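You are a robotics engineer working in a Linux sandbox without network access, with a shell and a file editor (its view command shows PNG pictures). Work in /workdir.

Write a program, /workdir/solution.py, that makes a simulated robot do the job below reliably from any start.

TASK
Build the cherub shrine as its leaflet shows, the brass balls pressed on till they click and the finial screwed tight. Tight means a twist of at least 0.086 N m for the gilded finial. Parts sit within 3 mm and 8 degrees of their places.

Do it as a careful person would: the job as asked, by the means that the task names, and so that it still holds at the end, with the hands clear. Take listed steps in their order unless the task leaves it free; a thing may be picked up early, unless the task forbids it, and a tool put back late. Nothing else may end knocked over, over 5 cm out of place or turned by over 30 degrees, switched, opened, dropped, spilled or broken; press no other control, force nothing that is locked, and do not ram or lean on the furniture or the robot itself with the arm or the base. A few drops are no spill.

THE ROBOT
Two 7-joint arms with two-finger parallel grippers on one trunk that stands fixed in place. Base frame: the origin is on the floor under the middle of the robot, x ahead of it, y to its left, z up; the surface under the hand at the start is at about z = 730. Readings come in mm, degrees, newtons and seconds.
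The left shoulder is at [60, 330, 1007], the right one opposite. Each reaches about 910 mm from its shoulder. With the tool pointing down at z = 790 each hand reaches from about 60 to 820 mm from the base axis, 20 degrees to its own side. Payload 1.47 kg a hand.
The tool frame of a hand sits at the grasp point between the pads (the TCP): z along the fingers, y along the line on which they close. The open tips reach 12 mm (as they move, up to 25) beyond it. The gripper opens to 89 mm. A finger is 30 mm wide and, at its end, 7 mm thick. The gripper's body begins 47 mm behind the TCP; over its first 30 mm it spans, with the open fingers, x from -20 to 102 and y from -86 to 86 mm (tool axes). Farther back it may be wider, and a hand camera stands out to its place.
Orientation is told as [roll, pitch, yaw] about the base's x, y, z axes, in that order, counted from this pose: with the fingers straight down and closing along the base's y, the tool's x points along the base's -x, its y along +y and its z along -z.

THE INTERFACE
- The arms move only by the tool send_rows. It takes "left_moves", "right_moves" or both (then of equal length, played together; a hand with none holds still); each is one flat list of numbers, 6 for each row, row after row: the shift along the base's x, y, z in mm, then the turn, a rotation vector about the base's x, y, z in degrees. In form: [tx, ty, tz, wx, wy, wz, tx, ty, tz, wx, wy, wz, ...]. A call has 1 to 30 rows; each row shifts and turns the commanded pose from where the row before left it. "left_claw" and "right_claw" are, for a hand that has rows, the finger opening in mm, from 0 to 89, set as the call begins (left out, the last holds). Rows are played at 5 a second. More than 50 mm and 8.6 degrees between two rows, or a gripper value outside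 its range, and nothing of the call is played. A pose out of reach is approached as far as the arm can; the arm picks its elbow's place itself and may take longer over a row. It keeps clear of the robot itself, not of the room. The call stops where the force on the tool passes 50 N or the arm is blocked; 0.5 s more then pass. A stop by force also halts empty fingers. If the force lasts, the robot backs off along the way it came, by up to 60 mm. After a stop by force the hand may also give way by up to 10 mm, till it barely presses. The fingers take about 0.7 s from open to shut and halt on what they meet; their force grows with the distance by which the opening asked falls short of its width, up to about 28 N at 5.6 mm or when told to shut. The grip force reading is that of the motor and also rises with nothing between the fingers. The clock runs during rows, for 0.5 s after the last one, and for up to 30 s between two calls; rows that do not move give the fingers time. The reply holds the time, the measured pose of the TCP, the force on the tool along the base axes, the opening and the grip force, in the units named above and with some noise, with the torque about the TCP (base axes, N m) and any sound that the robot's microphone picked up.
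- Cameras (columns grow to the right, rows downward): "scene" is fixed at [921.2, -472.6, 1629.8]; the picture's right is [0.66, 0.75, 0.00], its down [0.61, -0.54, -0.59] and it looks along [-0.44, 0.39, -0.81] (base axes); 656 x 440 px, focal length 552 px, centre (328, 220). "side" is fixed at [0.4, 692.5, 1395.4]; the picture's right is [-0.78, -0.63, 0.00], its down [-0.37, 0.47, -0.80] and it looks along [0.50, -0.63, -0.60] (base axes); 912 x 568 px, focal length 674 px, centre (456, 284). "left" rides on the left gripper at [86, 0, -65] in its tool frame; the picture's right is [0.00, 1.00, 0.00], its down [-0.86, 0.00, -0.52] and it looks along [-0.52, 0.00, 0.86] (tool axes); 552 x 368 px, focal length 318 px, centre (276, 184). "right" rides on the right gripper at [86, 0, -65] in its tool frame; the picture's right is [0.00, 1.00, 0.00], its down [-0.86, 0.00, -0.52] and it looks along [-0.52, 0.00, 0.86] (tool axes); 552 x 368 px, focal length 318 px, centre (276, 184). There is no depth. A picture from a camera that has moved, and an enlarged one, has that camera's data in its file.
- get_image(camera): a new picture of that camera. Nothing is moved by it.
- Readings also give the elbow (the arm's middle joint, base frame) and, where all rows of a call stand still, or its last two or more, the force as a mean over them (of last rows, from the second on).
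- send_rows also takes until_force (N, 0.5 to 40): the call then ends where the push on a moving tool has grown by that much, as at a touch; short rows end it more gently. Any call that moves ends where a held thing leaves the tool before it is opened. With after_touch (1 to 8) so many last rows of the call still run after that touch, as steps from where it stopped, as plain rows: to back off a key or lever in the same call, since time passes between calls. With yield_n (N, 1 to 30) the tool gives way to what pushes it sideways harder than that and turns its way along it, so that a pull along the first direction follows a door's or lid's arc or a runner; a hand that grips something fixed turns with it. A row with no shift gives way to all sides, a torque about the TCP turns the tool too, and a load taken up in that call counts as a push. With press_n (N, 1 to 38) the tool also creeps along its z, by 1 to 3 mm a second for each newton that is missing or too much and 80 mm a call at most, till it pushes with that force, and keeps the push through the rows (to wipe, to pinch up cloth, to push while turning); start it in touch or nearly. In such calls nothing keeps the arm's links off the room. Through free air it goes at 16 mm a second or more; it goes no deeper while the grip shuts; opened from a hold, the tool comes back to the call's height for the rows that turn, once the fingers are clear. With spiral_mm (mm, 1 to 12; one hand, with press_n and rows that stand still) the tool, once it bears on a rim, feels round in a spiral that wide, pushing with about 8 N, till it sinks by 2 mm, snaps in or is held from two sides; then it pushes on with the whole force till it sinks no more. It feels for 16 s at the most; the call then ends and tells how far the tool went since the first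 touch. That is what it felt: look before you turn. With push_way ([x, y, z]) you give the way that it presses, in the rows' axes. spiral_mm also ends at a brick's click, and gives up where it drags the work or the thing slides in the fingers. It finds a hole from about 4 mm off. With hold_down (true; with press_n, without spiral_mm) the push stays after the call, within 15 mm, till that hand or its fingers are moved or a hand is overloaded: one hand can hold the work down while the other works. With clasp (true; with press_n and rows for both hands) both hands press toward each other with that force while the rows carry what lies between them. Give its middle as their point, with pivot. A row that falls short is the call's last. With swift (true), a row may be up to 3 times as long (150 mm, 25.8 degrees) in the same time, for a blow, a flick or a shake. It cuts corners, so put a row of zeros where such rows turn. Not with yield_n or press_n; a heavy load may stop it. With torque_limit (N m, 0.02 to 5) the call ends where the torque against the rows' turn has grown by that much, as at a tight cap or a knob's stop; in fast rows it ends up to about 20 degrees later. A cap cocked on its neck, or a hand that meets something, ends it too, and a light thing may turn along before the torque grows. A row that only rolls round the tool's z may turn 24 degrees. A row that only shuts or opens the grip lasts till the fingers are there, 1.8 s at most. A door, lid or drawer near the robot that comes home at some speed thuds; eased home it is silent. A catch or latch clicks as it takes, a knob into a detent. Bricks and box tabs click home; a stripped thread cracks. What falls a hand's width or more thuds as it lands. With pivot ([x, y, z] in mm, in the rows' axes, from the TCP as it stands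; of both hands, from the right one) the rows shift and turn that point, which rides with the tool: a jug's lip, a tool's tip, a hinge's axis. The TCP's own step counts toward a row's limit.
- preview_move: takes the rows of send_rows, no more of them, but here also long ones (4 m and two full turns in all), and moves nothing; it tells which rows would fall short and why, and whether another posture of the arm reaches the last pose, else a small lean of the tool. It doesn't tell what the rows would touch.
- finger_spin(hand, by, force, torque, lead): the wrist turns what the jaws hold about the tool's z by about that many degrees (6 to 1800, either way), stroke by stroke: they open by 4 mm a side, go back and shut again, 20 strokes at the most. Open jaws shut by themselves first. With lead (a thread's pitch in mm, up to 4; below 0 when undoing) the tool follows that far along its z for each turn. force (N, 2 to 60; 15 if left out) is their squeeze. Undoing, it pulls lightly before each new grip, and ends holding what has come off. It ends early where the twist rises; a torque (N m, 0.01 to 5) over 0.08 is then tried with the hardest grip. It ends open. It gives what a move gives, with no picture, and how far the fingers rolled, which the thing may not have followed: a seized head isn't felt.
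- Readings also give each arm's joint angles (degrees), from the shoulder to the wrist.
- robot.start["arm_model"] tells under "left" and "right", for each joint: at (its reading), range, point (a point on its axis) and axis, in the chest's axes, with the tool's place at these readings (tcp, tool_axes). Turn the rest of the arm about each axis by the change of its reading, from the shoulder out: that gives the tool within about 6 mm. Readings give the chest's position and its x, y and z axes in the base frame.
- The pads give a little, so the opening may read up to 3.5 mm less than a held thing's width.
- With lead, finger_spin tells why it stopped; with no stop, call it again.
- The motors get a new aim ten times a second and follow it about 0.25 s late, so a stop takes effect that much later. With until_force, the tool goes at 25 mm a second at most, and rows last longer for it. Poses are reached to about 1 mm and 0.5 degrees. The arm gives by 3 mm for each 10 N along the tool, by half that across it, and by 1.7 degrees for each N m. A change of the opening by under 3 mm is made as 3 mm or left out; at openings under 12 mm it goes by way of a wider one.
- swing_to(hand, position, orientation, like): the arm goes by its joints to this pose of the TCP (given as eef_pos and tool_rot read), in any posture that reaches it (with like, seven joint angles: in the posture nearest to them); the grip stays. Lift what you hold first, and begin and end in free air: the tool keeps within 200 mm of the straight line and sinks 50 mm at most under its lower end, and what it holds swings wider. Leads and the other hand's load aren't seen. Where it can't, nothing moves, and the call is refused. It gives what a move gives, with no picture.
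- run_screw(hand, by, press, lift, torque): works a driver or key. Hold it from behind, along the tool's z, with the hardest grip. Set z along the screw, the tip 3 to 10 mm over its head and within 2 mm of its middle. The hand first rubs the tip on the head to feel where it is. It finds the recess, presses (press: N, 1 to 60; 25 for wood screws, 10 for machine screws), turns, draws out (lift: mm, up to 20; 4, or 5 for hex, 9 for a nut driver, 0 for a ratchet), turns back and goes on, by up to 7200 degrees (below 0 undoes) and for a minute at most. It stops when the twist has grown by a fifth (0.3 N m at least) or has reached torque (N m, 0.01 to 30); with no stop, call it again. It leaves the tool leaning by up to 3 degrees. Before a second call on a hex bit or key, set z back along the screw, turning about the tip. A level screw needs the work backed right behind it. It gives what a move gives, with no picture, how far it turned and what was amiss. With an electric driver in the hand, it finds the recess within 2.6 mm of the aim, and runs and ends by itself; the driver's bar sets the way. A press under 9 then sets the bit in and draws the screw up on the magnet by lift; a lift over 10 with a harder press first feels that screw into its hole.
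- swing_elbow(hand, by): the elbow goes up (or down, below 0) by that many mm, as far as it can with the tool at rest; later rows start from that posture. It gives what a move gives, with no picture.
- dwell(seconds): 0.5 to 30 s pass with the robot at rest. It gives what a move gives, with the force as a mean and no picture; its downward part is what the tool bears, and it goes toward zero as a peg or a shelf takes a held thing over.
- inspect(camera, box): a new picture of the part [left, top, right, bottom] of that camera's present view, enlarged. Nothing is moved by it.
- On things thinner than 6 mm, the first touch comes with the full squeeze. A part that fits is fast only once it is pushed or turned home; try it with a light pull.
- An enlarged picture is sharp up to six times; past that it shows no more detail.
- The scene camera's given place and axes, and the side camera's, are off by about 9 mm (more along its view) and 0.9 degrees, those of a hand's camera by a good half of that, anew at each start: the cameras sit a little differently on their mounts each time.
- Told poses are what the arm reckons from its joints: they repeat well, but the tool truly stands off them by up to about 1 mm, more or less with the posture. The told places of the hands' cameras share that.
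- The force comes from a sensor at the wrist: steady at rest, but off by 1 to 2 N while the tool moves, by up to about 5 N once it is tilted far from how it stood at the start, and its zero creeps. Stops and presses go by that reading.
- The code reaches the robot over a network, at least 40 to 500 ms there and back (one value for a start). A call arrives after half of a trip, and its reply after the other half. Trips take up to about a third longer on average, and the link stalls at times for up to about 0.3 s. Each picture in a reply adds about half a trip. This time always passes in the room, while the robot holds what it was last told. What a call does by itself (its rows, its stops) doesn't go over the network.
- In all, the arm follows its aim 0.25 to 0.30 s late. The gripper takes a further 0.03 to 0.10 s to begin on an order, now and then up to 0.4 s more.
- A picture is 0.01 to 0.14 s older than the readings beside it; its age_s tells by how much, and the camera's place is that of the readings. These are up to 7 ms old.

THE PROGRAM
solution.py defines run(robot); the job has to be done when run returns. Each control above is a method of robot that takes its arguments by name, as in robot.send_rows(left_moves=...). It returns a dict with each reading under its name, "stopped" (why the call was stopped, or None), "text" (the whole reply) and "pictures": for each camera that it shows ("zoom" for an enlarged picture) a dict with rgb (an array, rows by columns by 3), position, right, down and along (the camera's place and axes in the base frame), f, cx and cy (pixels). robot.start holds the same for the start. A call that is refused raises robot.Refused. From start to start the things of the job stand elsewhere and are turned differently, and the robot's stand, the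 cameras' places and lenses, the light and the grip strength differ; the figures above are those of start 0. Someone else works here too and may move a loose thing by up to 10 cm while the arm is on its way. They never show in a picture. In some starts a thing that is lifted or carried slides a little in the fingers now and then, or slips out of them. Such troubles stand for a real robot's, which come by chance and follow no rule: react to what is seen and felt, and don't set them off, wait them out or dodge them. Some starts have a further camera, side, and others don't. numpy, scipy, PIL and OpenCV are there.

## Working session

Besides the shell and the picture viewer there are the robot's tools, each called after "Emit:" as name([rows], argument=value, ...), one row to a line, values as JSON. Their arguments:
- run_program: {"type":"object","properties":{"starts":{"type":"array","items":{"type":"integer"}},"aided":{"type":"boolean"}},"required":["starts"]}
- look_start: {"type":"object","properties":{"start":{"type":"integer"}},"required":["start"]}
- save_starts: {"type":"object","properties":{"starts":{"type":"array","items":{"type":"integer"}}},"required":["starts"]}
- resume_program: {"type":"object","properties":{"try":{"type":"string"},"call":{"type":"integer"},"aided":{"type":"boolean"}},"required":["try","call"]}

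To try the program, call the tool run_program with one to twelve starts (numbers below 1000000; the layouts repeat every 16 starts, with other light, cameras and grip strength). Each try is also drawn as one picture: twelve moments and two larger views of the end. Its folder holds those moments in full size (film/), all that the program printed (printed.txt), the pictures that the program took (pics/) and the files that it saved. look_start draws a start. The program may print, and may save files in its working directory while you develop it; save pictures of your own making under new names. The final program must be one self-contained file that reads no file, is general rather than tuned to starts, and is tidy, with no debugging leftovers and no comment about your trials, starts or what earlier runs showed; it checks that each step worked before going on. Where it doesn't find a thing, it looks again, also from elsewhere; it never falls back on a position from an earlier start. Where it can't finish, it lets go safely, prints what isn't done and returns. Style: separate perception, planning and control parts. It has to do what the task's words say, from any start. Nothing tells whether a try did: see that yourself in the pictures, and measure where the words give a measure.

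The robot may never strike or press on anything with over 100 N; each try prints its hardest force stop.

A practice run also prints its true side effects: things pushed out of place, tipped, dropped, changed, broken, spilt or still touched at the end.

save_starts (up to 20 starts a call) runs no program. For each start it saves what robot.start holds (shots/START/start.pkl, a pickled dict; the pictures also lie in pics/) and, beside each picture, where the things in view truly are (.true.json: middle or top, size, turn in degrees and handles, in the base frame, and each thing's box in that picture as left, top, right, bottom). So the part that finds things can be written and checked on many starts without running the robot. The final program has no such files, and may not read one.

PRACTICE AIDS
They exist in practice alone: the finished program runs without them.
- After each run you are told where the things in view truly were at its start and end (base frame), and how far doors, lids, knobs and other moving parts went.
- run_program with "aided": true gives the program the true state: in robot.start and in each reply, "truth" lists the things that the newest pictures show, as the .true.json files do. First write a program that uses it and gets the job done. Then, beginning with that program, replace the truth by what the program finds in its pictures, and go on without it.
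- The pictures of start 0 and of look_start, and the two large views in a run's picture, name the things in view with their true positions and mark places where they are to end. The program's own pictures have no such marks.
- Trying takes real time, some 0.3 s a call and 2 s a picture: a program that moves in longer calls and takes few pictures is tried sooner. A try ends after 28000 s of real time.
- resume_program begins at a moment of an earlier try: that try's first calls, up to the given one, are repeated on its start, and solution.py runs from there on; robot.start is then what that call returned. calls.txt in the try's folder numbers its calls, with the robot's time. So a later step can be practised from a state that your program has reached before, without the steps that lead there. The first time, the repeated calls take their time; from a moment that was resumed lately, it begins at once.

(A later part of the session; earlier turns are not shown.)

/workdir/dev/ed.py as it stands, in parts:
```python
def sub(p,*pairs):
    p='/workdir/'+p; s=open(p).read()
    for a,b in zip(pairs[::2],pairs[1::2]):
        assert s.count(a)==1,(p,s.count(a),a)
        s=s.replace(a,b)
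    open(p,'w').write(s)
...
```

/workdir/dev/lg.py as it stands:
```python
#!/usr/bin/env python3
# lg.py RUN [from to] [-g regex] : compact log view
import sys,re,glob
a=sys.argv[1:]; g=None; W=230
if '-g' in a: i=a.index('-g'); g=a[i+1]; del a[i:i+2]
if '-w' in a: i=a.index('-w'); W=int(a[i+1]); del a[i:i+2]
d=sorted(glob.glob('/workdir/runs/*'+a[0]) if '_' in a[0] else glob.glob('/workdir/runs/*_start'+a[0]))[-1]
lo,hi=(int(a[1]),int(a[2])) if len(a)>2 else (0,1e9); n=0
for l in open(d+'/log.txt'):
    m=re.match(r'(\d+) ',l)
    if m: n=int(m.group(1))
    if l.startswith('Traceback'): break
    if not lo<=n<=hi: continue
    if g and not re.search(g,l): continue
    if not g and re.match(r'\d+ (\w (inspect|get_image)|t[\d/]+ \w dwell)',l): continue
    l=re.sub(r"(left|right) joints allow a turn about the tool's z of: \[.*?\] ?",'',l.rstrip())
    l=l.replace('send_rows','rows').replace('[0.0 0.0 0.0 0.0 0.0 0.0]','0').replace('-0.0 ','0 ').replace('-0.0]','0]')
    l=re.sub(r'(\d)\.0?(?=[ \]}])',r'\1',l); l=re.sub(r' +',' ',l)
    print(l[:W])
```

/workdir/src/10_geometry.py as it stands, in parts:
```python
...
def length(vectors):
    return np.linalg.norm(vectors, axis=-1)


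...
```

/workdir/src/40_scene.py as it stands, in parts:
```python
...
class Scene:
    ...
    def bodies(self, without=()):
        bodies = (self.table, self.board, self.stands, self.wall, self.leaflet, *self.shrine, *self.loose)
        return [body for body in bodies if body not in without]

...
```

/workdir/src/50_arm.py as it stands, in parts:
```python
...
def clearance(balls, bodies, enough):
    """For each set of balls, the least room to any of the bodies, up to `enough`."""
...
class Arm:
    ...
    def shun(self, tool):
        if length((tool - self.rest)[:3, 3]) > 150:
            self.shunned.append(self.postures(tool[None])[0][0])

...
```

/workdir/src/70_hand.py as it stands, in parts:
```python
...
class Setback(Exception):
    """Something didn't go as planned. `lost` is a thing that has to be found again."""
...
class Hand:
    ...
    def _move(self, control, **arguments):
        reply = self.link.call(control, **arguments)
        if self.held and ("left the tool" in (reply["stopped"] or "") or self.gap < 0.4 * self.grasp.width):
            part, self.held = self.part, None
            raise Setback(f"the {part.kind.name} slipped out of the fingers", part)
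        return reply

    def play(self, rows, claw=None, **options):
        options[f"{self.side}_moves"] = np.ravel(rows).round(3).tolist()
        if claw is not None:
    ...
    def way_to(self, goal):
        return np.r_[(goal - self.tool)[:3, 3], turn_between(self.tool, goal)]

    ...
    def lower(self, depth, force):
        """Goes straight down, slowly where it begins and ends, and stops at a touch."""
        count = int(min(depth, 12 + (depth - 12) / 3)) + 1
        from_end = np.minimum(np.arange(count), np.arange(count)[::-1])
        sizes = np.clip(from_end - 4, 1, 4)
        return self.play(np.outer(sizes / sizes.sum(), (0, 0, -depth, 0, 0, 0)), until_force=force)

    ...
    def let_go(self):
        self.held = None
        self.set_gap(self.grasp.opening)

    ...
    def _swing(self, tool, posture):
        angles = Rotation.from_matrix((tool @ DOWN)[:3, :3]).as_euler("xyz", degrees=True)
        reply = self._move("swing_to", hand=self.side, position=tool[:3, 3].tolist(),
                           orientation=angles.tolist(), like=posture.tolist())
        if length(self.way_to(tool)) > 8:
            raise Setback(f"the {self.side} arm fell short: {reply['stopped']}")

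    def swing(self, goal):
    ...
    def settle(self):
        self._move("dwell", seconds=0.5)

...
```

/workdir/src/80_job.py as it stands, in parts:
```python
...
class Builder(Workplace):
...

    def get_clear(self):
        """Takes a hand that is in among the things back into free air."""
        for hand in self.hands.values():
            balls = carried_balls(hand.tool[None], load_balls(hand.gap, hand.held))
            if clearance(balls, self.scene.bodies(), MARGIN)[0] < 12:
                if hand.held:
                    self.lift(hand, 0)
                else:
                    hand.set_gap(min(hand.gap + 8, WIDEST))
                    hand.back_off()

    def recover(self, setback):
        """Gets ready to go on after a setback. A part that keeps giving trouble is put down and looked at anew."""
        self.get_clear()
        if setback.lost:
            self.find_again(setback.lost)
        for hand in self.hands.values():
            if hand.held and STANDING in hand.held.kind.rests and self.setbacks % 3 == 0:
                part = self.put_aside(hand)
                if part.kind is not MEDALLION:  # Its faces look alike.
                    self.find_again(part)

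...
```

```bash
cd /workdir; cat src/00_head.py src/35_find.py src/10_geometry.py
```

```text
"""Builds the cherub shrine in the order of its leaflet."""

import copy
import itertools
from collections import Counter
from contextlib import suppress
from dataclasses import dataclass, replace
from functools import cached_property, lru_cache

import cv2
import numpy as np
from scipy import ndimage
from scipy.sparse import csgraph
from scipy.spatial.transform import Rotation

# ---------------------------------------------------------------------------
# Perception: finding things by their colour and outline
# ---------------------------------------------------------------------------

TABLE_HUE = np.array([-0.245, -0.2])
COLOURS = ("table", "board", "brass", "red", "white", "dark", "gilded", "print")


def hues_of(view):
    """How red, how yellow and how bright each pixel is, as logarithms."""
    red, green, blue = cv2.split(np.log(cv2.GaussianBlur(view.rgb.astype(np.float32), (0, 0), 1) + 8))
    return red - green, (red + green) / 2 - blue, np.maximum(red, green)


def colour_cast(view):
    """The board's hue in a picture that shows much of it and of the table."""
    bins = np.linspace(-0.6, 0.8, 141)
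    counts = ndimage.gaussian_filter(np.histogram2d(*map(np.ravel, hues_of(view)[:2]), bins)[0], 1.5)
    paired = counts * ndimage.shift(counts, -100 * TABLE_HUE, order=1)
    return bins[list(np.unravel_index(paired.argmax(), paired.shape))] + 0.005


@lru_cache(maxsize=64)
def colours_of(view):
    """For each pixel, one bit for each of the COLOURS that it has."""
    red, yellow, bright = hues_of(view)
    red, yellow = red - view.cast[0], yellow - view.cast[1]
    green, tan = red < -0.18, np.hypot(red, yellow) < 0.05
    ground = (bright + 0.2 * green)[green | tan]
    bright = bright - (np.percentile(ground[::9], 70) if len(ground) > 5000 else np.percentile(bright, 97))
    table, board = green & (bright > -1), tan & (bright > -0.7)
    cog = (red > 0.12) & (red > 0.55 * yellow)
    brass = (yellow > 0.15 - 0.2 * np.minimum(bright, 0)) & ~cog
    white = (yellow < -0.045) & (bright > -0.25) & ~green
    dark = ((bright < -0.65) | (yellow < -0.17) & (bright < -0.25)) & ~(table | brass | cog)
    glare = (bright > 0.15) & ~(white | green)
    masks = (table, board, brass, cog | glare & ~brass, white, dark, dark | brass | glare, ~(table | board))
    return sum(mask.astype(np.uint8) << bit for bit, mask in enumerate(masks))


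class Carving:
    """For the points of a grid over the table: in what share of the views each has a colour.

    Views in which a known body covers the point are left out.
    """

    def __init__(self, views, bodies, low, high, cell):
        self.views, self.low, self.cell = views, np.array(low, float), cell
        self.size = tuple(int(cells) + 1 for cells in (high - self.low) / cell)
        self.grid = self.low + cell * np.dstack(np.meshgrid(*map(np.arange, self.size)))
        self._images = [cv2.merge([colours_of(view), self._cover(view, bodies)]) for view in views]
        self._layers = {}

    @staticmethod
    def _cover(view, bodies):
        """For each pixel, up to which height over the table a known body hides things."""
        cover = np.zeros(view.rgb.shape[:2], np.uint8)
        hulls = [transform(body.pose, hull) for body in (*bodies, *view.hiders) for hull in body.shape.hulls]
        for hull in sorted(hulls, key=lambda hull: hull[:, 2].max()):
            outline = cv2.convexHull(np.clip(view.project(hull), -9000, 9000).astype(np.int32))
            height = float(np.clip(hull[:, 2].max() - TABLE_HEIGHT, 0, 255))
            cv2.fillConvexPoly(cover, outline, height)
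            cv2.polylines(cover, [outline], True, height, 4)
        return cover

    def layer(self, colour, z):
        height = round((z - TABLE_HEIGHT) / (1.5 * self.cell)) * 1.5 * self.cell
        if (colour, height) not in self._layers:
            hits, seen = np.zeros((2, *self.size[::-1]), np.uint8)
            plane = np.array([(self.cell, 0, self.low[0]), (0, self.cell, self.low[1]),
                              (0, 0, TABLE_HEIGHT + height), (0, 0, 1)])
            for view, image in zip(self.views, self._images):
                lens = np.c_[view.focal * np.eye(3, 2), (*view.centre, 1)]
                colours, cover = cv2.split(cv2.warpPerspective(
                    image, lens @ inverse(view.pose)[:3] @ plane, self.size,
                    flags=cv2.INTER_NEAREST | cv2.WARP_INVERSE_MAP, borderValue=(0, 255)))
                free = cover <= int(np.clip(height - 2, 0, 254))
                seen += free
                hits += free & (colours >> COLOURS.index(colour))
            self._layers[colour, height] = (hits / (seen + np.float32(0.2))).astype(np.float16)
        return self._layers[colour, height]

    def share(self, colour, places, offsets):
        """For each place, the mean share of a colour at offsets from it (their z is absolute)."""
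        cells = np.rint((places + offsets[:, None, :2] - self.low) / self.cell).astype(int)
        cells = np.clip(cells, 0, np.subtract(self.size, 1)) @ (1, self.size[0])
        return np.mean([self.layer(colour, z).take(row) for z, row in zip(offsets[:, 2], cells)], axis=0)


def resting(kind, rest):
    """The pose of a part that rests on the plane z = 0, its middle over the origin."""
    body = Body(kind.shape, turn(*rest))
    return shift(*-body.middle[:2], -body.corners[:, 2].min()) @ body.pose


@lru_cache(maxsize=None)
def template(kind, rest):
    """Points on top of a resting part, near its outline, and points in the air just beside it."""
    body = Body(kind.shape, resting(kind, rest))
    high = body.bounds[1]
    step = 0.7 * (high[0] * high[1]) ** 0.25
    places = np.dstack(np.meshgrid(*[np.arange(-count, count + 1) * step for count in high[:2] // step + 3]))
    points = np.c_[places.reshape(-1, 2), np.full(places.size // 2, high[2])]
    falling = np.arange(len(points))
    while len(falling):
        room = body.distance(points[falling])
        points[falling, 2] -= np.maximum(room, 0) + 0.5
        falling = falling[(room > 0) & (points[falling, 2] > 0)]
    tops = points[:, 2].reshape(places.shape[:2])
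    away, nearest = ndimage.distance_transform_edt(tops <= 0, return_indices=True)
    within = ndimage.distance_transform_edt(tops > 0)
    points = np.dstack([places, tops[tuple(nearest)]])
    return [np.random.default_rng(0).permutation(points[(depth > 0) & (depth < most)])[:70]
            for depth, most in ((within, 3), (away, 2))]


def distance_to(bodies, points):
    return np.min([body.distance(points, 30) for body in bodies], axis=0, initial=np.inf)


def proposals(carving, kind, levels, allowed, yaws, least=0.28):
    """Poses at which a part would account for the colours seen, with scores up to 1.

    `allowed` tells for points on a level whether the part could rest there.
    """
    found = []
    for rest, level in itertools.product(kind.rests, levels):
        on, beside = template(kind, rest)
        patch = int(np.ptp(on[:, :2], axis=0).mean() * 0.7 / carving.cell) | 1
        shares = carving.layer(kind.colour, level + np.median(on[:, 2])).astype(np.float32)
        places = carving.grid[cv2.blur(shares, (patch, patch)) > 0.3]
        places = places[allowed(np.c_[places, np.full(len(places), level)])]
        if not len(places):
            continue
        for yaw in [0] if kind.round and rest in (STANDING, UPENDED) else yaws:
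            pose = shift(z=level) @ turn(z=yaw)
            scores = (carving.share(kind.colour, places, transform(pose, on))
                      - 0.8 * carving.share(kind.colour, places, transform(pose, beside)))
            while scores.max() > least:
                place = places[scores.argmax()]
                found.append((scores.max(), Thing(kind.shape, shift(*place) @ pose @ resting(kind, rest), kind)))
                scores[length(places - place) < kind.shape.radius] = 0
    return found


@dataclass(eq=False)
class Thing(Body):
    """A body of a known kind, and how well the pictures bore it out."""

    kind: Kind
    support: float = 1.0

    def at(self, pose):
        return replace(self, pose=pose)

    @property
    def foot(self):
        """The corners of its underside."""
        return self.corners[self.shape.corners[:, 2] < 0.1]

    def angle_to(self, pose):
        """By how much it is turned from a pose, as far as that can be told."""
        if not self.kind.round:
            return length(turn_between(self.pose, pose))
        angle = angle_between(self.pose[:3, 2], pose[:3, 2])
        return min(angle, 180 - angle) if self.kind.reversible else angle

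    def reversed(self):
        """The same thing the other way round, in which it is most easily mistaken."""
        axis = self.pose[:3, 0] if self.kind.round and abs(self.pose[2, 2]) > 0.9 else UP
        return self.at(turned(self.pose, 180 * axis, self.middle))

    def overlaps(self, other):
        """Whether both are small parts and take up much the same room."""
        small = self.kind in SMALL and isinstance(other, Thing) and other.kind in SMALL
        return small and other.distance(self.middle[None])[0] < 4 or small and length(self.middle - other.middle) < 12

    def is_like(self, other):
        swing = np.radians(self.angle_to(other.pose)) * self.shape.radius
        return self.kind is other.kind and max(swing, length(self.middle - other.middle)) < 10


def best_views(body, views, hiders, count):
    """The views that show most of a body, from different places."""
    points = body.corners[::len(body.shape.corners) // 40 + 1]
    points = body.middle + 0.8 * (points - body.middle)
    shares = [view.visible(points, hiders).mean() for view in views]
    ranked = sorted(zip(shares, views), key=lambda pair: -pair[0] ** 2 / pair[1].pixel_size(body.middle))
    return [view for share, view in ranked if share > 0.1][:count]


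def recognise(guesses, views, hiders, reach):
    """Fits each guess and gives the one that the edges bear out best, with its fit."""
    def fitted(thing, reach, views):
        swivel = np.degrees(reach / thing.shape.radius)
        lean = 0 if abs(thing.pose[2, 2]) > 0.999 else swivel / 2
        result = fit(thing, views, [reach, reach, 0.3, lean, lean, swivel], reach, hiders, count=160)
        return replace(thing, pose=result.pose, support=result.support), result

    guesses = [*guesses, *[guess.at(guess.pose @ turn(z=TOOTH / 2)) for guess in guesses if guess.kind is COG]]
    rough = sorted((fitted(guess, reach, views[:3]) for guess in guesses), key=lambda pair: -pair[1].evidence)
    return max((fitted(thing, 0.7 * reach, views) for thing, _ in rough[:3]), key=lambda pair: pair[1].evidence)


def find(proposed, views, bodies, reach, most=np.inf, rejected=None):
    """Tries proposals against the pictures' edges, the likeliest first, and gives the things found.

    What the edges don't bear out is added to `rejected`.
    """
    proposed = sorted(proposed, key=lambda pair: -pair[0])
    things = []
    while proposed and len(things) < most:
        top, first = proposed[0]
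        here = [length((thing.middle - first.middle)[:2]) < 0.7 * first.shape.radius for _, thing in proposed]
        guesses = []
        for score, thing in itertools.compress(proposed, here):
            if score > 0.7 * top and not any(map(thing.is_like, guesses)):
                guesses.append(thing)
        proposed = [pair for pair, near in zip(proposed, here) if not near]
        hiders = [*bodies, *things]
        shown = best_views(first, views, hiders, 3 if first.shape.radius < 60 else 6)
        thing, result = recognise(guesses, shown, hiders, reach)
        if any(map(thing.overlaps, hiders)):
            continue
        if result.support > max(0.25, 0.78 - top) and result.extent > 4 * thing.shape.radius:
            things.append(thing)
            room = thing.distance(np.reshape([other.middle for _, other in proposed], (-1, 3)))
            proposed = list(itertools.compress(proposed, room > 7))
        elif rejected is not None:
            rejected.append(first)
    return things
# ---------------------------------------------------------------------------
# Geometry. Poses are 4 x 4 matrices; lengths are in mm and angles in degrees.
# ---------------------------------------------------------------------------

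UP = np.array([0.0, 0.0, 1.0])
inverse = np.linalg.inv


def length(vectors):
    return np.linalg.norm(vectors, axis=-1)


def unit(vectors):
    vectors = np.asarray(vectors, float)
    return vectors / (length(vectors)[..., None] + 1e-12)


def shift(x=0.0, y=0.0, z=0.0):
    pose = np.eye(4)
    pose[:3, 3] = x, y, z
    return pose


def turn(x=0.0, y=0.0, z=0.0):
    """The turn by a rotation vector."""
    pose = np.eye(4)
    pose[:3, :3] = cv2.Rodrigues(np.radians([x, y, z]))[0]
    return pose


def turn_between(start, end):
    """The rotation vector, in base axes, from one pose to another."""
    return Rotation.from_matrix(end[:3, :3] @ start[:3, :3].T).as_rotvec(degrees=True)


def turned(pose, vector, about=None):
    """The pose turned about a point (its own origin if none is given)."""
    about = pose[:3, 3] if about is None else about
    return shift(*about) @ turn(*vector) @ shift(*-about) @ pose


def angle_between(first, second):
    return np.degrees(np.arccos(np.clip((unit(first) * unit(second)).sum(-1), -1, 1)))


def yaw_of(pose):
    return np.degrees(np.arctan2(pose[1, 0], pose[0, 0]))


def transform(pose, points):
    return np.asarray(points, float) @ pose[:3, :3].T + pose[:3, 3]


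def interpolate(image, places):
    """Bilinear samples of an image at an array of (column, row) places."""
    count = places.size // 2
    grid = np.zeros((count // 256 + 1, 256, 2), np.float32)
    grid.reshape(-1, 2)[:count] = places.reshape(-1, 2)
    values = cv2.remap(image, grid, None, cv2.INTER_LINEAR, borderMode=cv2.BORDER_REPLICATE)
    return values.reshape(-1, *image.shape[2:])[:count].reshape(places.shape[:-1] + image.shape[2:])


def rectangle(width, depth, x=0.0, y=0.0):
    return np.array([(-1, -1), (1, -1), (1, 1), (-1, 1)]) * (width / 2, depth / 2) + (x, y)


def oval(width, depth, x=0.0, y=0.0, corners=24):
    angles = np.linspace(0, 2 * np.pi, corners, endpoint=False)
    return np.c_[x + width / 2 * np.cos(angles), y + depth / 2 * np.sin(angles)]


def arch(width, foot, top):
    angles = np.linspace(0, np.pi, 25)
    bow = np.c_[np.cos(angles), np.sin(angles) - 1] * width / 2 + (0, top)
    return np.r_[[(-width / 2, foot), (width / 2, foot)], bow]


class Section:
    """A plane figure: an outline and holes, all given anticlockwise."""

    def __init__(self, outline, holes=()):
        loops = [np.array(outline, float)] + [np.array(hole, float)[::-1] for hole in holes]
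        self.starts = np.concatenate(loops)
        self.ends = np.concatenate([np.roll(loop, -1, 0) for loop in loops])
        before = np.concatenate([np.roll(loop, 1, 0) for loop in loops])
        self.normals = unit(self.ends - self.starts)[:, ::-1] * (1, -1)
        self.normals_before = unit(self.starts - before)[:, ::-1] * (1, -1)
        self.low, self.high = self.starts.min(0) - 12, self.starts.max(0) + 12
        self.cell = (self.high - self.low).max() / 160

    @cached_property
    def _table(self):
        """On a grid: the signed distance and the way from the nearest point of the rim."""
        axes = [np.arange(a, b + self.cell, self.cell) for a, b in zip(self.low, self.high)]
        grid = axes[0] + 1j * axes[1][:, None]
        nearest, winding = np.full(grid.shape, 1e9 + 0j), 0.0
        for start, end in zip(self.starts @ (1, 1j), self.ends @ (1, 1j)):
            away = grid - start - np.clip(((grid - start) / (end - start)).real, 0, 1) * (end - start)
            nearest = np.where(abs(away) < abs(nearest), away, nearest)
            winding = winding + np.angle((end - grid) * np.conj(start - grid))
        signed = np.where(winding > np.pi, -1, 1) * abs(nearest)
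        return np.dstack([signed, nearest.real, nearest.imag]).astype(np.float32)

    def distance(self, places):
        inside = np.minimum(np.maximum(places, self.low), self.high)
        values = interpolate(self._table, (inside - self.low) / self.cell)
        away = places - inside + values[:, 1:]
        return np.where(values[:, 0] < 11, values[:, 0],
                        np.maximum(values[:, 0], np.hypot(away[:, 0], away[:, 1])))


class Prism:
    """A section drawn out along z.

    Like every solid it has `edges`, each with two ends and the normals of its two faces.
    """

    def __init__(self, outline, bottom, top, holes=(), pose=np.eye(4), drawn=True):
        self.section, self.bottom, self.top = Section(outline, holes), bottom, top
        self.pose, self.into, self.drawn = pose, inverse(pose), drawn
        section = self.section

        def at(places, z):
            return np.c_[places, np.full(len(places), z)]

        walls = at(section.normals, 0)
        rims = [np.stack([at(section.starts, z), at(section.ends, z), walls, 0 * walls + UP * way], 1)
                for z, way in ((bottom, -1), (top, 1))]
        posts = np.stack([at(section.starts, bottom), at(section.starts, top), walls,
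                          at(section.normals_before, 0)], 1)
        self.edges = np.concatenate(rims + [posts])

    def distance(self, points):
        points = transform(self.into, points)
        across = self.section.distance(points[:, :2])
        along = np.maximum(self.bottom - points[:, 2], points[:, 2] - self.top)
        return np.where((across > 0) & (along > 0), np.hypot(across, along), np.maximum(across, along))


class Lathe:
    """A profile of (radius, height) corners turned about z."""

    def __init__(self, profile, pose=np.eye(4), drawn=True, sides=36):
        self.section = section = Section(profile)
        self.pose, self.into, self.drawn = pose, inverse(pose), drawn

        def at(places, step):
            angles = (np.arange(sides)[:, None] + step) * 2 * np.pi / sides
            return np.stack([places[:, 0] * np.cos(angles), places[:, 0] * np.sin(angles),
                             places[:, 1] + 0 * angles], -1).reshape(-1, 3)

        rings = np.stack([at(section.starts, 0), at(section.starts, 1),
                          at(section.normals, 0.5), at(section.normals_before, 0.5)], 1)
        ribs = np.stack([at(section.starts, 0), at(section.ends, 0),
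                         at(section.normals, -0.5), at(section.normals, 0.5)], 1)
        edges = np.concatenate([rings, ribs])
        self.edges = edges[length(edges[:, :2, :2]).max(1) > 1e-6]

    def distance(self, points):
        points = transform(self.into, points)
        points[:, 1] = np.hypot(points[:, 0], points[:, 1])
        return self.section.distance(points[:, 1:])


class Taper:
    """The convex solid between two like outlines in (x, z), one at y = front and one at y = back."""

    def __init__(self, front_outline, back_outline, front, back):
        self.pose, self.into, self.drawn = np.eye(4), np.eye(4), True
        near, far = np.insert(front_outline, 1, front, axis=1), np.insert(back_outline, 1, back, axis=1)
        walls = unit(np.cross(far - near, np.roll(near, -1, 0) - near))
        backward = 0 * walls + (0, 1, 0)
        self.edges = np.concatenate([np.stack([near, np.roll(near, -1, 0), walls, -backward], 1),
                                     np.stack([far, np.roll(far, -1, 0), walls, backward], 1),
                                     np.stack([near, far, walls, np.roll(walls, 1, 0)], 1)])
        self._normals = np.r_[walls, [(0, -1, 0), (0, 1, 0)]]
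        self._offsets = np.r_[(walls * near).sum(1), -front, back]

    def distance(self, points):
        return (transform(self.into, points) @ self._normals.T - self._offsets).max(1)


def plate(outline, front, back, holes=(), drawn=True):
    """An upright prism: its outline is in (x, z) and it reaches from y = front to back."""
    return Prism(outline, -back, -front, holes, turn(x=90), drawn)


class Shape:
    """A rigid body made of solids."""

    def __init__(self, *solids):
        self.solids = solids
        placed = [solid.edges @ solid.pose[:3, :3].T + np.outer((1, 1, 0, 0), solid.pose[:3, 3])
                  for solid in solids]
        self.corners = np.concatenate(placed)[:, 0]
        self.edges = np.concatenate([edges for edges, solid in zip(placed, solids) if solid.drawn])
        self.sharp = angle_between(self.edges[:, 2], self.edges[:, 3]) > 50
        self.low, self.high = self.corners.min(0), self.corners.max(0)
        self.middle = (self.low + self.high) / 2
        self.radius = length(self.corners - self.middle).max()
        self.hulls = [edges[:, 0] for edges in placed]

    def distance(self, points):
        return np.min([solid.distance(points) for solid in self.solids], axis=0)

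    def contour(self, eye, count):
        """Evenly spread points on the edges that face an eye.

        Gives the points, the edges' directions, their outward normals and the points'
        spacing. What hides the points is not considered.
        """
        starts, ends, first, second = self.edges.transpose(1, 0, 2)
        sight = unit(eye - (starts + ends) / 2)
        facing = np.array([(first * sight).sum(1) > 0, (second * sight).sum(1) > 0])
        rim = facing[0] != facing[1]
        sizes = length(np.cross(ends - starts, sight)) * (rim | self.sharp & facing[0])
        run = np.cumsum(sizes)
        marks = (np.arange(count) + np.random.default_rng(0).random(count)) * run[-1] / count
        index = np.searchsorted(run, marks)
        along = (ends - starts)[index]
        points = ends[index] - along * ((run[index] - marks) / sizes[index])[:, None]
        return points, unit(along), unit(first[index] + second[index]), run[-1] / count

    def hides(self, points, eye):
        """Which points this shape hides from an eye."""
        ways = unit(eye - points) + 1e-9
        spans = np.array([(self.low - points) / ways, (self.high - points) / ways])
        gone = np.maximum(spans.min(0).max(1), 0)
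        limit = np.minimum(spans.max(0).min(1), length(eye - points))
        hidden = np.zeros(len(points), bool)
        live = np.flatnonzero(gone < limit)
        while len(live):
            room = self.distance(points[live] + ways[live] * gone[live, None])
            hidden[live] = room < 0
            gone[live] += room + np.minimum(0.5 + 0.2 * gone[live], 2.5)
            live = live[(room >= 0) & (gone[live] < limit[live])]
        return hidden


@dataclass(eq=False)
class Body:
    """A shape at a pose."""

    shape: Shape
    pose: np.ndarray

    @property
    def middle(self):
        return transform(self.pose, self.shape.middle)

    @property
    def corners(self):
        return transform(self.pose, self.shape.corners)

    @property
    def bounds(self):
        half = abs(self.pose[:3, :3]) @ (self.shape.high - self.shape.low) / 2
        return self.middle - half, self.middle + half

    def distance(self, points, within=np.inf):
        """Signed distances; beyond `within` they are only lower bounds."""
        points = transform(inverse(self.pose), points)
        room = length(np.maximum(np.maximum(self.shape.low - points, points - self.shape.high), 0))
        near = room < within
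        if near.any():
            room[near] = self.shape.distance(points[near])
        return room

    def hides(self, points, eye):
        if not (length(np.cross(unit(points - eye), self.middle - eye)) < self.shape.radius).any():
            return np.zeros(len(points), bool)
        into = inverse(self.pose)
        return self.shape.hides(transform(into, points), transform(into, eye))


def joined(bodies):
    """One shape made of several bodies."""
    solids = []
    for body in bodies:
        for solid in map(copy.copy, body.shape.solids):
            solid.pose = body.pose @ solid.pose
            solid.into = inverse(solid.pose)
            solids.append(solid)
    return Shape(*solids)
```

```bash
cd /workdir; python3 dev/lg.py 027_start42 388 425 -w 230 | grep -v FIT | cut -c1-230
```

```text
388 t604/974 l rows {moves: 2x0 claw: 17} -> [426.4 258.7 896.1] [-0.5 -38.2 -90.3] F[-0.4 0.4 -0.1] g16.6
389 t606/976 l rows {moves: 6x[0.8 43.3 55 0 0 0]} -> [427.4 301.4 951.7] [-0.4 -38.2 -90.3] F[-0.3 0.5 -0.2] g16.6
CK 389 do timer case
MOVE left timer case [426, 246, 816] up1 s0.60 -> [507 3 871] cost 0 w 50 lean 0 0.0
390 t607/977 l swing_to -> [415.5 278.4 967.2] [8 -17.1 -135.8] F[-0.5 0.4 -0.1] g16.6
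391 t608/977 l swing_to -> [426.5 245.5 928.3] [0 -0.1 179.8] F[-0.4 0.5 -0.1] g16.6
393 t611/979 l rows {moves: 2x0 claw: 61} -> [426.4 245.7 928.2] [0.1 -0.1 -180] F[-0.4 0.5 -0.2] g61.0
395 t612/980 l rows {moves: 2x[-0.8 0.3 -19.6 0.1 -0.1 0]} -> [425.5 246.2 908.4] [0.1 -0.1 -180] F[-0.3 0.4 -0.1] g61.0
396 t616/983 l rows {until_force: 6 moves: 14x[0.1 -0.2 -49.8 0.1 -0.1 0]} -> [425.8 246.3 858.5] [-0.3 0.2 -179.9] F[-0.1 0.3 0] g61.0
397 t618/988 l rows {moves: 2x0 claw: 0} -> [425.5 246.1 858.7] [-0.3 0.2 -179.9] F[-0.1 0.7 -0.1] g49.6
398 t620/992 l rows {moves: 7x[0 0 44 0 0 0]} -> [425.4 246.1 903.4] [-0.4 0.2 -179.9] F[-0.6 0.6 -1.4] g49.6
CK 398 seat timer case
399 t622/995 l swing_to -> [512.5 169.1 938.3] [0.3 -0.2 142.5] F[-1.3 -1.9 -0.9] g0 T[0.17 -0.13 -0.01] stopped (left hand): the held thing left the tool
>> Step 10: the timer case slipped out of the fingers.
CK 399 recover
400 t623/996 l swing_to -> [477 189.2 1130.1] [0.1 31.3 149.9] F[-0.2 0.6 -0.1] g0.0
403 t626/999 l swing_to -> [471.8 340.3 1084.5] [34.3 26.7 -162.9] F[-0.1 1 -0.3] g0.0
406 t630/1002 l swing_to -> [388.3 85.1 1098.5] [-20.9 8.1 82.4] F[-0.4 0.8 -0.3] g0.0
CK 408 stock
STOCK 8.1s {} plinth [479, 3, 778] up1 s0.81; finial [625, 68, 755] up0.1 s0.48; cog [590, 158, 748] up1 s0.44; timer case [461, 207, 816] up1 s0.64
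CK 408 do timer case
MOVE left timer case [461, 207, 816] up1 s0.64 -> [507 3 871] cost 0 w 50 lean 0 0.0
409 t641/1018 l swing_to -> [460.6 207.9 928.6] [0.1 0 167.4] F[-0.8 0.6 -0.3] g0.0
411 t644/1020 l rows {moves: 2x0 claw: 61} -> [460.9 207.2 928.8] [0.1 -0.1 167.3] F[-0.4 0.7 -0.2] g61.0
413 t646/1021 l rows {moves: 2x[0.4 0.9 -19.9 0.1 -0.1 0.1]} -> [460.8 207.9 909.3] [0.1 -0.1 167.3] F[-0.4 0.4 -0.1] g61.0
414 t649/1023 l rows {until_force: 6 moves: 15x[0.5 0.2 -50.4 0.1 -0.1 0.1]} -> [461.5 208.2 858.4] [-0.3 0.2 167.3] F[0 0.6 -0.1] g61.0
415 t651/1028 l rows {moves: 2x0 claw: 0} -> [461.4 208.3 859.1] [-0.3 0.2 167.3] F[-0.2 0.6 -0.2] g49.6
416 t653/1032 l rows {moves: 7x[0 0 44 0 0 0]} -> [461.8 208.1 903.4] [-0.3 0.3 167.3] F[-0.1 1 -0.2] g23.7 T[-0.15 -0.01 0] stopped in row 7 (left hand): the held thing left the tool
>> Step 10: the timer case slipped out of the fingers.
CK 416 recover
417 t655/1034 l swing_to -> [422.1 208.1 1130.2] [0 31.1 -179.9] F[-0.2 0.6 -1.2] g5.5
420 t658/1037 l swing_to -> [441.5 349.7 1101.8] [14.7 4.4 -115.1] F[-0.3 0.6 -1.2] g5.5
423 t661/1041 l swing_to -> [319.3 120 1089.5] [-30.9 19.8 106.5] F[0 0.9 -1.3] g5.5
CK 425 stock
STOCK 12.1s {'timer case': -1, 'cog': -1}
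```

```bash
cd /workdir; cat src/50_arm.py; cat dev/ed.py
```

```text
# ---------------------------------------------------------------------------
# Planning: the arms' kinematics and the room that they need
# ---------------------------------------------------------------------------


def signed_angle(first, second, axis):
    return np.degrees(np.arctan2((np.cross(first, second) * axis).sum(-1), (first * second).sum(-1)))


def carried_balls(tools, balls):
    """Balls given in the tool's frame, as they stand at each of many tool poses."""
    placed = np.empty((len(tools), len(balls), 4))
    placed[..., :3] = balls[:, :3] @ tools[:, :3, :3].transpose(0, 2, 1) + tools[:, None, :3, 3]
    placed[..., 3] = balls[:, 3]
    return placed


def clearance(balls, bodies, enough):
    """For each set of balls, the least room to any of the bodies, up to `enough`."""
    room = np.full(len(balls), float(enough))
    if not len(balls):
        return room
    flat = balls.reshape(-1, 4)
    x, y, z, radius = np.ascontiguousarray(flat.T)
    radius = radius + enough
    lows, highs = (x - radius, y - radius, z - radius), (x + radius, y + radius)
    for body in bodies:
        low, high = body.bounds
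        near = np.flatnonzero((lows[2] < high[2]) & (lows[0] < high[0]) & (lows[1] < high[1])
                              & (highs[0] > low[0]) & (highs[1] > low[1]))
        if len(near):
            gaps = body.distance(flat[near, :3], radius[near]) - flat[near, 3]
            np.minimum.at(room, near // balls.shape[1], gaps)
    return room


class Arm:
    """One arm's kinematics. All methods work on many poses or postures at once.

    `shunned` are postures that the robot would not take or that led to trouble.
    """

    FOLDED = np.array([[0, 0, 0, 180, 0, 0, 0]])

    def __init__(self, side, start):
        model = start["arm_model"][side]
        chest, tool = np.eye(4), np.eye(4)
        chest[:3] = np.c_[np.transpose(start["chest axes"]), start["chest position"]]
        tool[:3] = np.c_[np.transpose(model["tool_axes"]), model["tcp"]]
        axes, points = unit(model["axis"]) @ chest[:3, :3].T, transform(chest, model["point"])
        self.side, self.limits, self.shunned = side, np.transpose(model["range"]), []
        self._given, self._tool = np.array(model["at"]), chest @ tool
        self._twists = np.zeros((7, 4, 4))
        self._twists[:, :3, :3] = np.cross(np.eye(3), axes[:, None])
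        self._twists[:, :3, 3] = np.cross(points, axes)

        folded = np.concatenate(self._links(self.FOLDED))
        axes = np.einsum("jab,jb->ja", folded[:, :3, :3], axes)
        self.shoulder, elbow, wrist = (transform(folded[joint], points[joint]) for joint in (1, 3, 5))
        tool = folded[6] @ self._tool
        self._signs = np.sign(axes[range(7), (2, 1, 2, 1, 2, 1, 2)]) * (1, 1, 1, -1, -1, 1, -1)
        self._upper, self._lower, self._last = np.diff([self.shoulder, elbow, wrist, tool[:3, 3]], axis=0) @ (1, 0, 1j)
        self._roll = signed_angle(np.array([0, 1, 0]), tool[:3, 1], -UP)
        covers = {1: [(self.shoulder + (0, 0, z), 85) for z in (100, 200)],
                  3: [(elbow, 95), (elbow + (70, 0, -50), 65), (wrist + (0, 0, 200), 65), (wrist + (0, 0, 120), 70)],
                  4: [(wrist + (0, 40 * side, z), 52) for side in SIDES for z in (0, 60)],
                  5: [(wrist + (self._last.real, 0, z), 55) for z in (0, -35)]}
        self._covers = {joint: np.array([(*transform(inverse(folded[joint]), centre), radius)
                                         for centre, radius in balls]) for joint, balls in covers.items()}

        self.outward = np.sign(self.shoulder[1])
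        self.rest = shift(285, 425 * self.outward, 1130) @ turn(z=180) @ DOWN
        self.column = Body(Shape(rod(80, -400, -105)), shift(*self.shoulder))
        hand = carried_balls(self.rest[None], np.array([(0, 0, -10, 65), (30, 0, -110, 100)]))[0]
        balls = np.r_[self.balls(self.postures(self.rest[None])[0])[0], hand, [(*self.shoulder, 130)]]
        half_circle = oval(2, 2)[np.r_[-6:7]]
        self.parked = Body(Shape(*[Lathe(ball[3] * half_circle, shift(*ball[:3]), sides=8) for ball in balls]), np.eye(4))

    def _links(self, postures):
        angles = np.radians(postures - self._given).T[..., None, None]
        turns = (np.eye(4) + np.sin(angle) * twist + (1 - np.cos(angle)) * (twist @ twist)
                 for angle, twist in zip(angles, self._twists))
        return list(itertools.accumulate(turns, np.matmul))

    def tools(self, postures):
        return self._links(postures)[6] @ self._tool

    def balls(self, postures):
        links = self._links(postures)
        return np.concatenate([carried_balls(links[joint], balls) for joint, balls in self._covers.items()], 1)

    def _reach(self, tools, rolls):
        """The arm, its elbow straight up, when the wrist's hinge lies at given angles round the tool.

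        Gives how far the hinge is from square to the forearm, and the arm's directions.
        """
        (x, y, along), cos, sin = tools[:, :3, :3].transpose(2, 0, 1), np.cos(rolls)[..., None], np.sin(rolls)[..., None]
        hinge = cos * y + sin * x
        wrist = tools[:, :3, 3] - self.shoulder + self._last.imag * along + self._last.real * (cos * x - sin * y)
        aim = np.hypot(wrist[..., 0], wrist[..., 1]) + 1j * wrist[..., 2]
        outward = wrist * (1, 1, 0) / aim.real[..., None]
        upper, lower = abs(self._upper), abs(self._lower)
        bend = np.arccos(np.clip((abs(aim) ** 2 + upper ** 2 - lower ** 2) / (2 * upper * abs(aim)), -1, 1))
        elbow = upper * np.exp(1j * (np.angle(aim) + bend))
        rise = np.angle((aim - elbow) / self._lower)
        forearm = np.sin(rise)[..., None] * outward - np.cos(rise)[..., None] * UP
        return (forearm * hinge).sum(-1), (outward, bend, elbow, rise, forearm, hinge)

    def postures(self, tools):
        """The postures that reach the poses, and how many degrees each keeps from the joints'
        limits, from full stretch and from a locked wrist."""
        step, along = np.pi / 6, tools[:, :3, 2]
        skews, (outward, *_, hinge) = self._reach(tools, step * np.arange(13)[:, None])
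        level = np.cross(outward, hinge)[:-1, :, 2] + 2
        crossings = np.diff(np.sign(skews), axis=0)
        rolls = step * (np.argmax([level * (crossings > 0), level * (crossings < 0)], axis=1) + 0.5)
        for span in (step / 2, step / 10, step / 50):
            before, after = self._reach(tools, np.array([rolls - span, rolls + span]))[0]
            slope = (after - before) / (2 * span) + 1e-9
            rolls -= np.clip((before + after) / (2 * slope), -2 * span, 2 * span)
        skews, (outward, bend, elbow, rise, forearm, hinge) = self._reach(tools, rolls)
        lean = np.angle(elbow / self._upper, deg=True)
        angles = np.stack([np.angle(outward @ (1, 1j, 0), deg=True), -lean, 0 * lean, np.degrees(rise) - lean,
                           signed_angle(np.cross(UP, outward), hinge, forearm), signed_angle(forearm, along, hinge),
                           np.degrees(rolls) - self._roll], -1)
        postures = (self.FOLDED + angles * self._signs + 180) % 360 - 180
        spare = np.min([(postures - self.limits[0]).min(-1), (self.limits[1] - postures).min(-1),
                        2 * np.degrees(bend), 2 * np.degrees(abs(slope)) - 5, 100 - 2e4 * abs(skews)], axis=0)
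        for shunned in self.shunned:
            spare[length((postures - shunned) * (1, 1, 1, 0.7, 0.3, 0.3, 0.1)) < 6] = 0
        best = (np.minimum(spare, 15) - 0.05 * abs(postures[..., 4])).argmax(0), range(len(tools))
        return postures[best], spare[best]

    def shun(self, tool):
        if length((tool - self.rest)[:3, 3]) > 150:
            self.shunned.append(self.postures(tool[None])[0][0])

    def within_reach(self, tools):
        """The poses, drawn toward the shoulder by up to 40 mm where the arm would be overstretched."""
        root = tools[:, :3, 3] + self._last.imag * tools[:, :3, 2] - self.shoulder
        across = unit(np.cross(tools[:, :3, 2], np.cross(root, tools[:, :3, 2])))
        excess = length(root - self._last.real * across) - abs(self._upper) - abs(self._lower) + 5
        drawn = tools.copy()
        drawn[:, :3, 3] -= np.clip(1.1 * excess, 0, 40)[:, None] * unit(root * (1, 1, 0))
        return drawn
def sub(p,*pairs):
    p='/workdir/'+p; s=open(p).read()
    for a,b in zip(pairs[::2],pairs[1::2]):
        assert s.count(a)==1,(p,s.count(a),a)
        s=s.replace(a,b)
    open(p,'w').write(s)
def between(p,a,b,new):
    p='/workdir/'+p; s=open(p).read(); assert s.count(a)==1,(p,s.count(a),a); i=s.index(a); j=s.index(b,i+1) if b else len(s)
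    open(p,'w').write(s[:i]+new+s[j:])
```

```bash
cd /workdir/dev; cat > /tmp/x.py <<'P'
from ed import *
sub('src/70_hand.py','''            part, self.held = self.part, None
            raise Setback''','''            part, self.held = self.part, None
            self.settle()
            if self.gap > 1.5:  # The closing fingers have caught it by another part of it.
                self.lower(60, 2)
                self.let_go()
            raise Setback''',
'''        if length(self.way_to(tool)) > 8:
            raise Setback(f"the {self.side} arm fell short''','''        if length(self.way_to(tool)) > 8:
            self.arm.shun(tool)
            raise Setback(f"the {self.side} arm fell short''')
sub('src/80_job.py','''    def get_clear(self):''','''    def get_clear(self, lost=None):''',
'''            if clearance(balls, self.scene.bodies(), MARGIN)[0] < 12:''','''            if clearance(balls, self.scene.bodies() + ([lost] if lost else []), MARGIN)[0] < 12:''',
'''        self.get_clear()
        if setback.lost:''','''        self.get_clear(setback.lost)
        if setback.lost:''')
P
python3 - < /tmp/x.py
cd ..; for r in runs/027_start*; do echo $r; grep -h -E "FIT .*fit_held_(wing|panel|medallion)" $r/log.txt | awk '{split($2,a,"_"); if (a[1]!=p) {printf "\n%s %s:", a[1], a[5]; p=a[1]}; gsub(/[\[\]]/,""); printf " | %s (%s %s %s)", $4, $8, $10, $12}' | grep -E "\|.*\|" | cut -c1-150; done | head -90
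```

```text
runs/027_start32
runs/027_start33
0325 panel: | 0.53 (0.17 -0.03 0.03) | 0.51 (1.73 -0.05 -2.18) | 0.54 (0.59 7.33 -2.05) | 0.55 (-0.11 4.2 -0.44)
0362 wing: | 0.44 (-0.32 -0.03 0.03) | 0.44 (-0.34 -0.03 0.02) | 0.57 (1.84 -2.82 -0.22) | 0.58 (0.04 -0.15 -0.15)
0387 wing: | 0.44 (-0.31 -0.01 -0.04) | 0.43 (-0.27 -0.01 -0.03) | 0.56 (1.47 -2.56 -0.01) | 0.58 (0.21 -0.36 0.09)
0599 medallion: | 0.51 (-0.28 0.01 -1.27) | 0.53 (-0.41 0.01 -1.93) | 0.52 (0.09 -0.41 -2.69) | 0.52 (-0.02 0.02 0.05)
runs/027_start36
0343 panel: | 0.57 (-1.1 -0.05 -0.56) | 0.58 (5.99 -0.41 -6.81) | 0.56 (0.62 -1.67 -1.65) | 0.52 (0.61 -0.57 -0.23)
0391 wing: | 0.59 (0.04 0.02 0.18) | 0.57 (7.96 0.03 0.11) | 0.73 (3.31 -5.24 0.05) | 0.73 (0.03 -0.04 0.05)
0421 wing: | 0.56 (-0.23 -0.03 0.05) | 0.50 (3.01 -0.08 0.27) | 0.59 (5.94 -5.61 0.01) | 0.59 (0.15 -0.14 0.05)
0636 medallion: | 0.52 (0.43 -0.02 0.18) | 0.54 (-0.25 0.18 -3.84) | 0.56 (0.43 -0.49 -5.42) | 0.53 (0.07 -0.04 0.01)
0692 medallion: | 0.51 (-0.59 0.1 -1.81) | 0.53 (-0.8 0.2 -3.54) | 0.54 (-0.04 -0.57 -5.23) | 0.54 (0.01 -0.02 -0.09)
runs/027_start37
0348 panel: | 0.53 (0.31 -0.04 -0.01) | 0.53 (3.23 -0.15 -3.46) | 0.53 (-0.37 0.18 -0.19) | 0.56 (0.11 4.58 -0.52)
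0394 wing: | 0.54 (0.25 -0.05 0.11) | 0.44 (4.44 -0.06 0.22) | 0.57 (7.11 -4.84 0.06) | 0.57 (0.14 -0.15 0.06)
0419 wing: | 0.61 (-0.35 -0. 0.03) | 0.61 (-0.36 -0. 0.03) | 0.68 (1.91 -3.84 -0.06) | 0.66 (-0.19 0.33 -0.04)
0615 medallion: | 0.57 (-0.27 0.11 -2.25) | 0.57 (-0.25 0.1 -2.38) | 0.57 (-0.66 0.58 -1.84) | 0.57 (-0.02 0.04 0.05)
runs/027_start40
0411 panel: | 0.63 (0.05 -0.02 0.15) | 0.64 (-0.12 -0.03 0.31) | 0.69 (-0.94 4.7 0.11) | 0.70 (-0.42 2.53 -0.02)
0438 wing: | 0.37 (-0.3 -0.09 0.25) | 0.35 (6.23 -0.07 0.21) | 0.40 (4.59 2.55 0.16) | 0.45 (0.03 0.07 0.14)
0483 wing: | 0.49 (-0.24 0. -0.1) | 0.49 (-0.24 0.01 -0.11) | 0.58 (1.44 -2.48 -0.14) | 0.60 (-0.02 -0.05 -0.14)
0688 medallion: | 0.55 (-0.59 -0.01 -1.) | 0.55 (-0.58 -0.01 -1.07) | 0.54 (-0. -0.56 -1.89) | 0.53 (0. 0. -0.)
runs/027_start41
runs/027_start42
runs/027_start43
0357 panel: | 0.54 (-0.39 -0.03 -0.83) | 0.60 (7.87 -0.66 -9.1) | 0.61 (4.76 4.72 -7.16) | 0.65 (0.45 2.08 -0.8)
0391 panel: | 0.63 (-0.32 0.09 -0.55) | 0.62 (1.3 0.29 -2.07) | 0.67 (0.89 3.97 -2.35) | 0.67 (-0.6 1.53 0.23)
0432 panel: | 0.63 (1.28 -0.07 0.45) | 0.65 (2.87 0.16 -1.06) | 0.66 (2.18 3.05 -0.89) | 0.70 (-0. 0.64 -0.15)
0478 panel: | 0.64 (1.78 -0.15 0.76) | 0.63 (1.85 -0.14 0.69) | 0.66 (1.41 2.4 0.7) | 0.67 (-0.3 1.91 -0.02)
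0509 panel: | 0.60 (-0.09 0.07 -0.13) | 0.62 (-0.08 0.07 -0.14) | 0.67 (-0.73 3.84 -0.13) | 0.65 (-0.07 0.47 0.)
0563 panel: | 0.57 (1.78 -0.2 0.93) | 0.61 (3.62 -0.27 1.21) | 0.64 (3.21 2.53 1.21) | 0.68 (-0.04 0.35 -0.01)
0608 panel: | 0.61 (1.99 -0.25 0.87) | 0.60 (2.05 -0.23 0.82) | 0.62 (1.71 2.24 0.82) | 0.64 (-0.04 0.33 0.)
0647 panel: | 0.58 (0.26 0.04 -0.12) | 0.61 (4.57 -0.53 1.51) | 0.62 (4.35 1.53 1.52) | 0.60 (0. 0.22 -0.02)
0681 panel: | 0.62 (-0.11 0.04 -0.08) | 0.63 (-0.11 0.04 -0.08) | 0.63 (-0.35 2.24 -0.08) | 0.64 (-0.01 0.16 0.)
0731 panel: | 0.64 (-0.1 -0.01 0.01) | 0.64 (-0.11 -0.02 0.01) | 0.65 (-0.42 3.11 -0.) | 0.64 (-0.21 1.89 0.01)
0775 panel: | 0.58 (0.32 -0.02 0.11) | 0.59 (0.3 -0. 0.06) | 0.58 (0.11 1.87 0.07) | 0.57 (0.02 -0.23 -0.01)
0821 panel: | 0.67 (-0.16 0.04 -0.04) | 0.69 (-0.17 0.04 -0.03) | 0.70 (-0.74 5.52 -0.03) | 0.65 (-0.15 1.5 0.)
0826 panel: | 0.63 (-0.07 -0.01 0.02) | 0.66 (-0.09 -0. -0.01) | 0.64 (-0.62 5.17 0.03) | 0.66 (-0.21 1.67 -0.07)
0831 panel: | 0.58 (0.06 -0.01 0.03) | 0.60 (0.06 -0.01 0.03) | 0.61 (-0.37 4.22 0.03) | 0.62 (-0.13 1.23 0.01)
0836 panel: | 0.57 (0.06 -0.02 0.03) | 0.58 (0.06 -0.02 0.04) | 0.57 (-0.42 4.64 0.03) | 0.58 (-0.07 0.69 0.)
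runs/027_start44
0354 panel: | 0.67 (0.14 -0.02 -0.) | 0.66 (3.26 -0.2 -3.95) | 0.68 (2.12 4.52 -3.61) | 0.68 (0.02 3.67 -0.82)
0381 wing: | 0.42 (0.04 -0.05 0.15) | 0.42 (6.66 -0.01 0.06) | 0.47 (5.51 1.71 0.01) | 0.45 (-0.05 0.06 -0.03)
0436 wing: | 0.68 (-1.3 0. 0.09) | 0.59 (6.8 -0.01 -0.1) | 0.60 (4.26 4.07 -0.15) | 0.60 (-0.29 0.41 -0.25)
0671 medallion: | 0.54 (-0.51 0.04 -1.78) | 0.54 (-0.53 0.04 -2.01) | 0.54 (-0.34 -0.14 -2.32) | 0.55 (0.03 -0.02 -0.03)
runs/027_start45
0332 panel: | 0.59 (-0.51 -0.02 -0.36) | 0.60 (4.4 -0.18 -4.6) | 0.60 (5.22 -1.62 -5.17) | 0.61 (0.96 0.55 -1.01)
0371 wing: | 0.46 (-1.6 -0. 0.01) | 0.55 (5.44 0.02 -0.07) | 0.60 (3.89 2.44 0.01) | 0.61 (-0.04 0.07 0.05)
0427 wing: | 0.52 (-0.67 0.05 -0.12) | 0.50 (5.02 -0.01 0.03) | 0.52 (6.87 -3.5 -0.03) | 0.48 (-1.34 0.82 -0.14)
0517 wing: | 0.56 (-0.75 0.01 -0.03) | 0.56 (-0.78 0.02 -0.06) | 0.57 (-2.23 2.59 0.01) | 0.59 (-0.1 0.12 -0.)
0566 wing: | 0.47 (-0.17 -0.09 0.27) | 0.46 (-0.16 -0.1 0.27) | 0.45 (1.94 -2.18 0.17) | 0.52 (0.08 -0.04 0.17)
runs/027_start46
0402 panel: | 0.58 (-0.41 -0.04 -0.31) | 0.60 (7.69 -0.56 -7.47) | 0.60 (6.76 -1.17 -6.48) | 0.61 (1.15 -0.89 -0.91)
0427 wing: | 0.79 (-0.89 0.01 0.06) | 0.79 (-0.9 0.01 0.07) | 0.78 (0.58 -2.19 0.01) | 0.76 (0.45 -0.65 0.)
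0460 wing: | 0.62 (1.32 -0. 0.07) | 0.62 (1.33 -0.01 0.06) | 0.75 (4.88 -5.51 -0.09) | 0.72 (-0. 0. -0.08)
0648 medallion: | 0.52 (-0.44 0.07 -1.67) | 0.51 (-0.44 0.06 -1.84) | 0.51 (-0.3 -0.04 -2.) | 0.52 (-0.01 0. -0.01)
runs/027_start47
```

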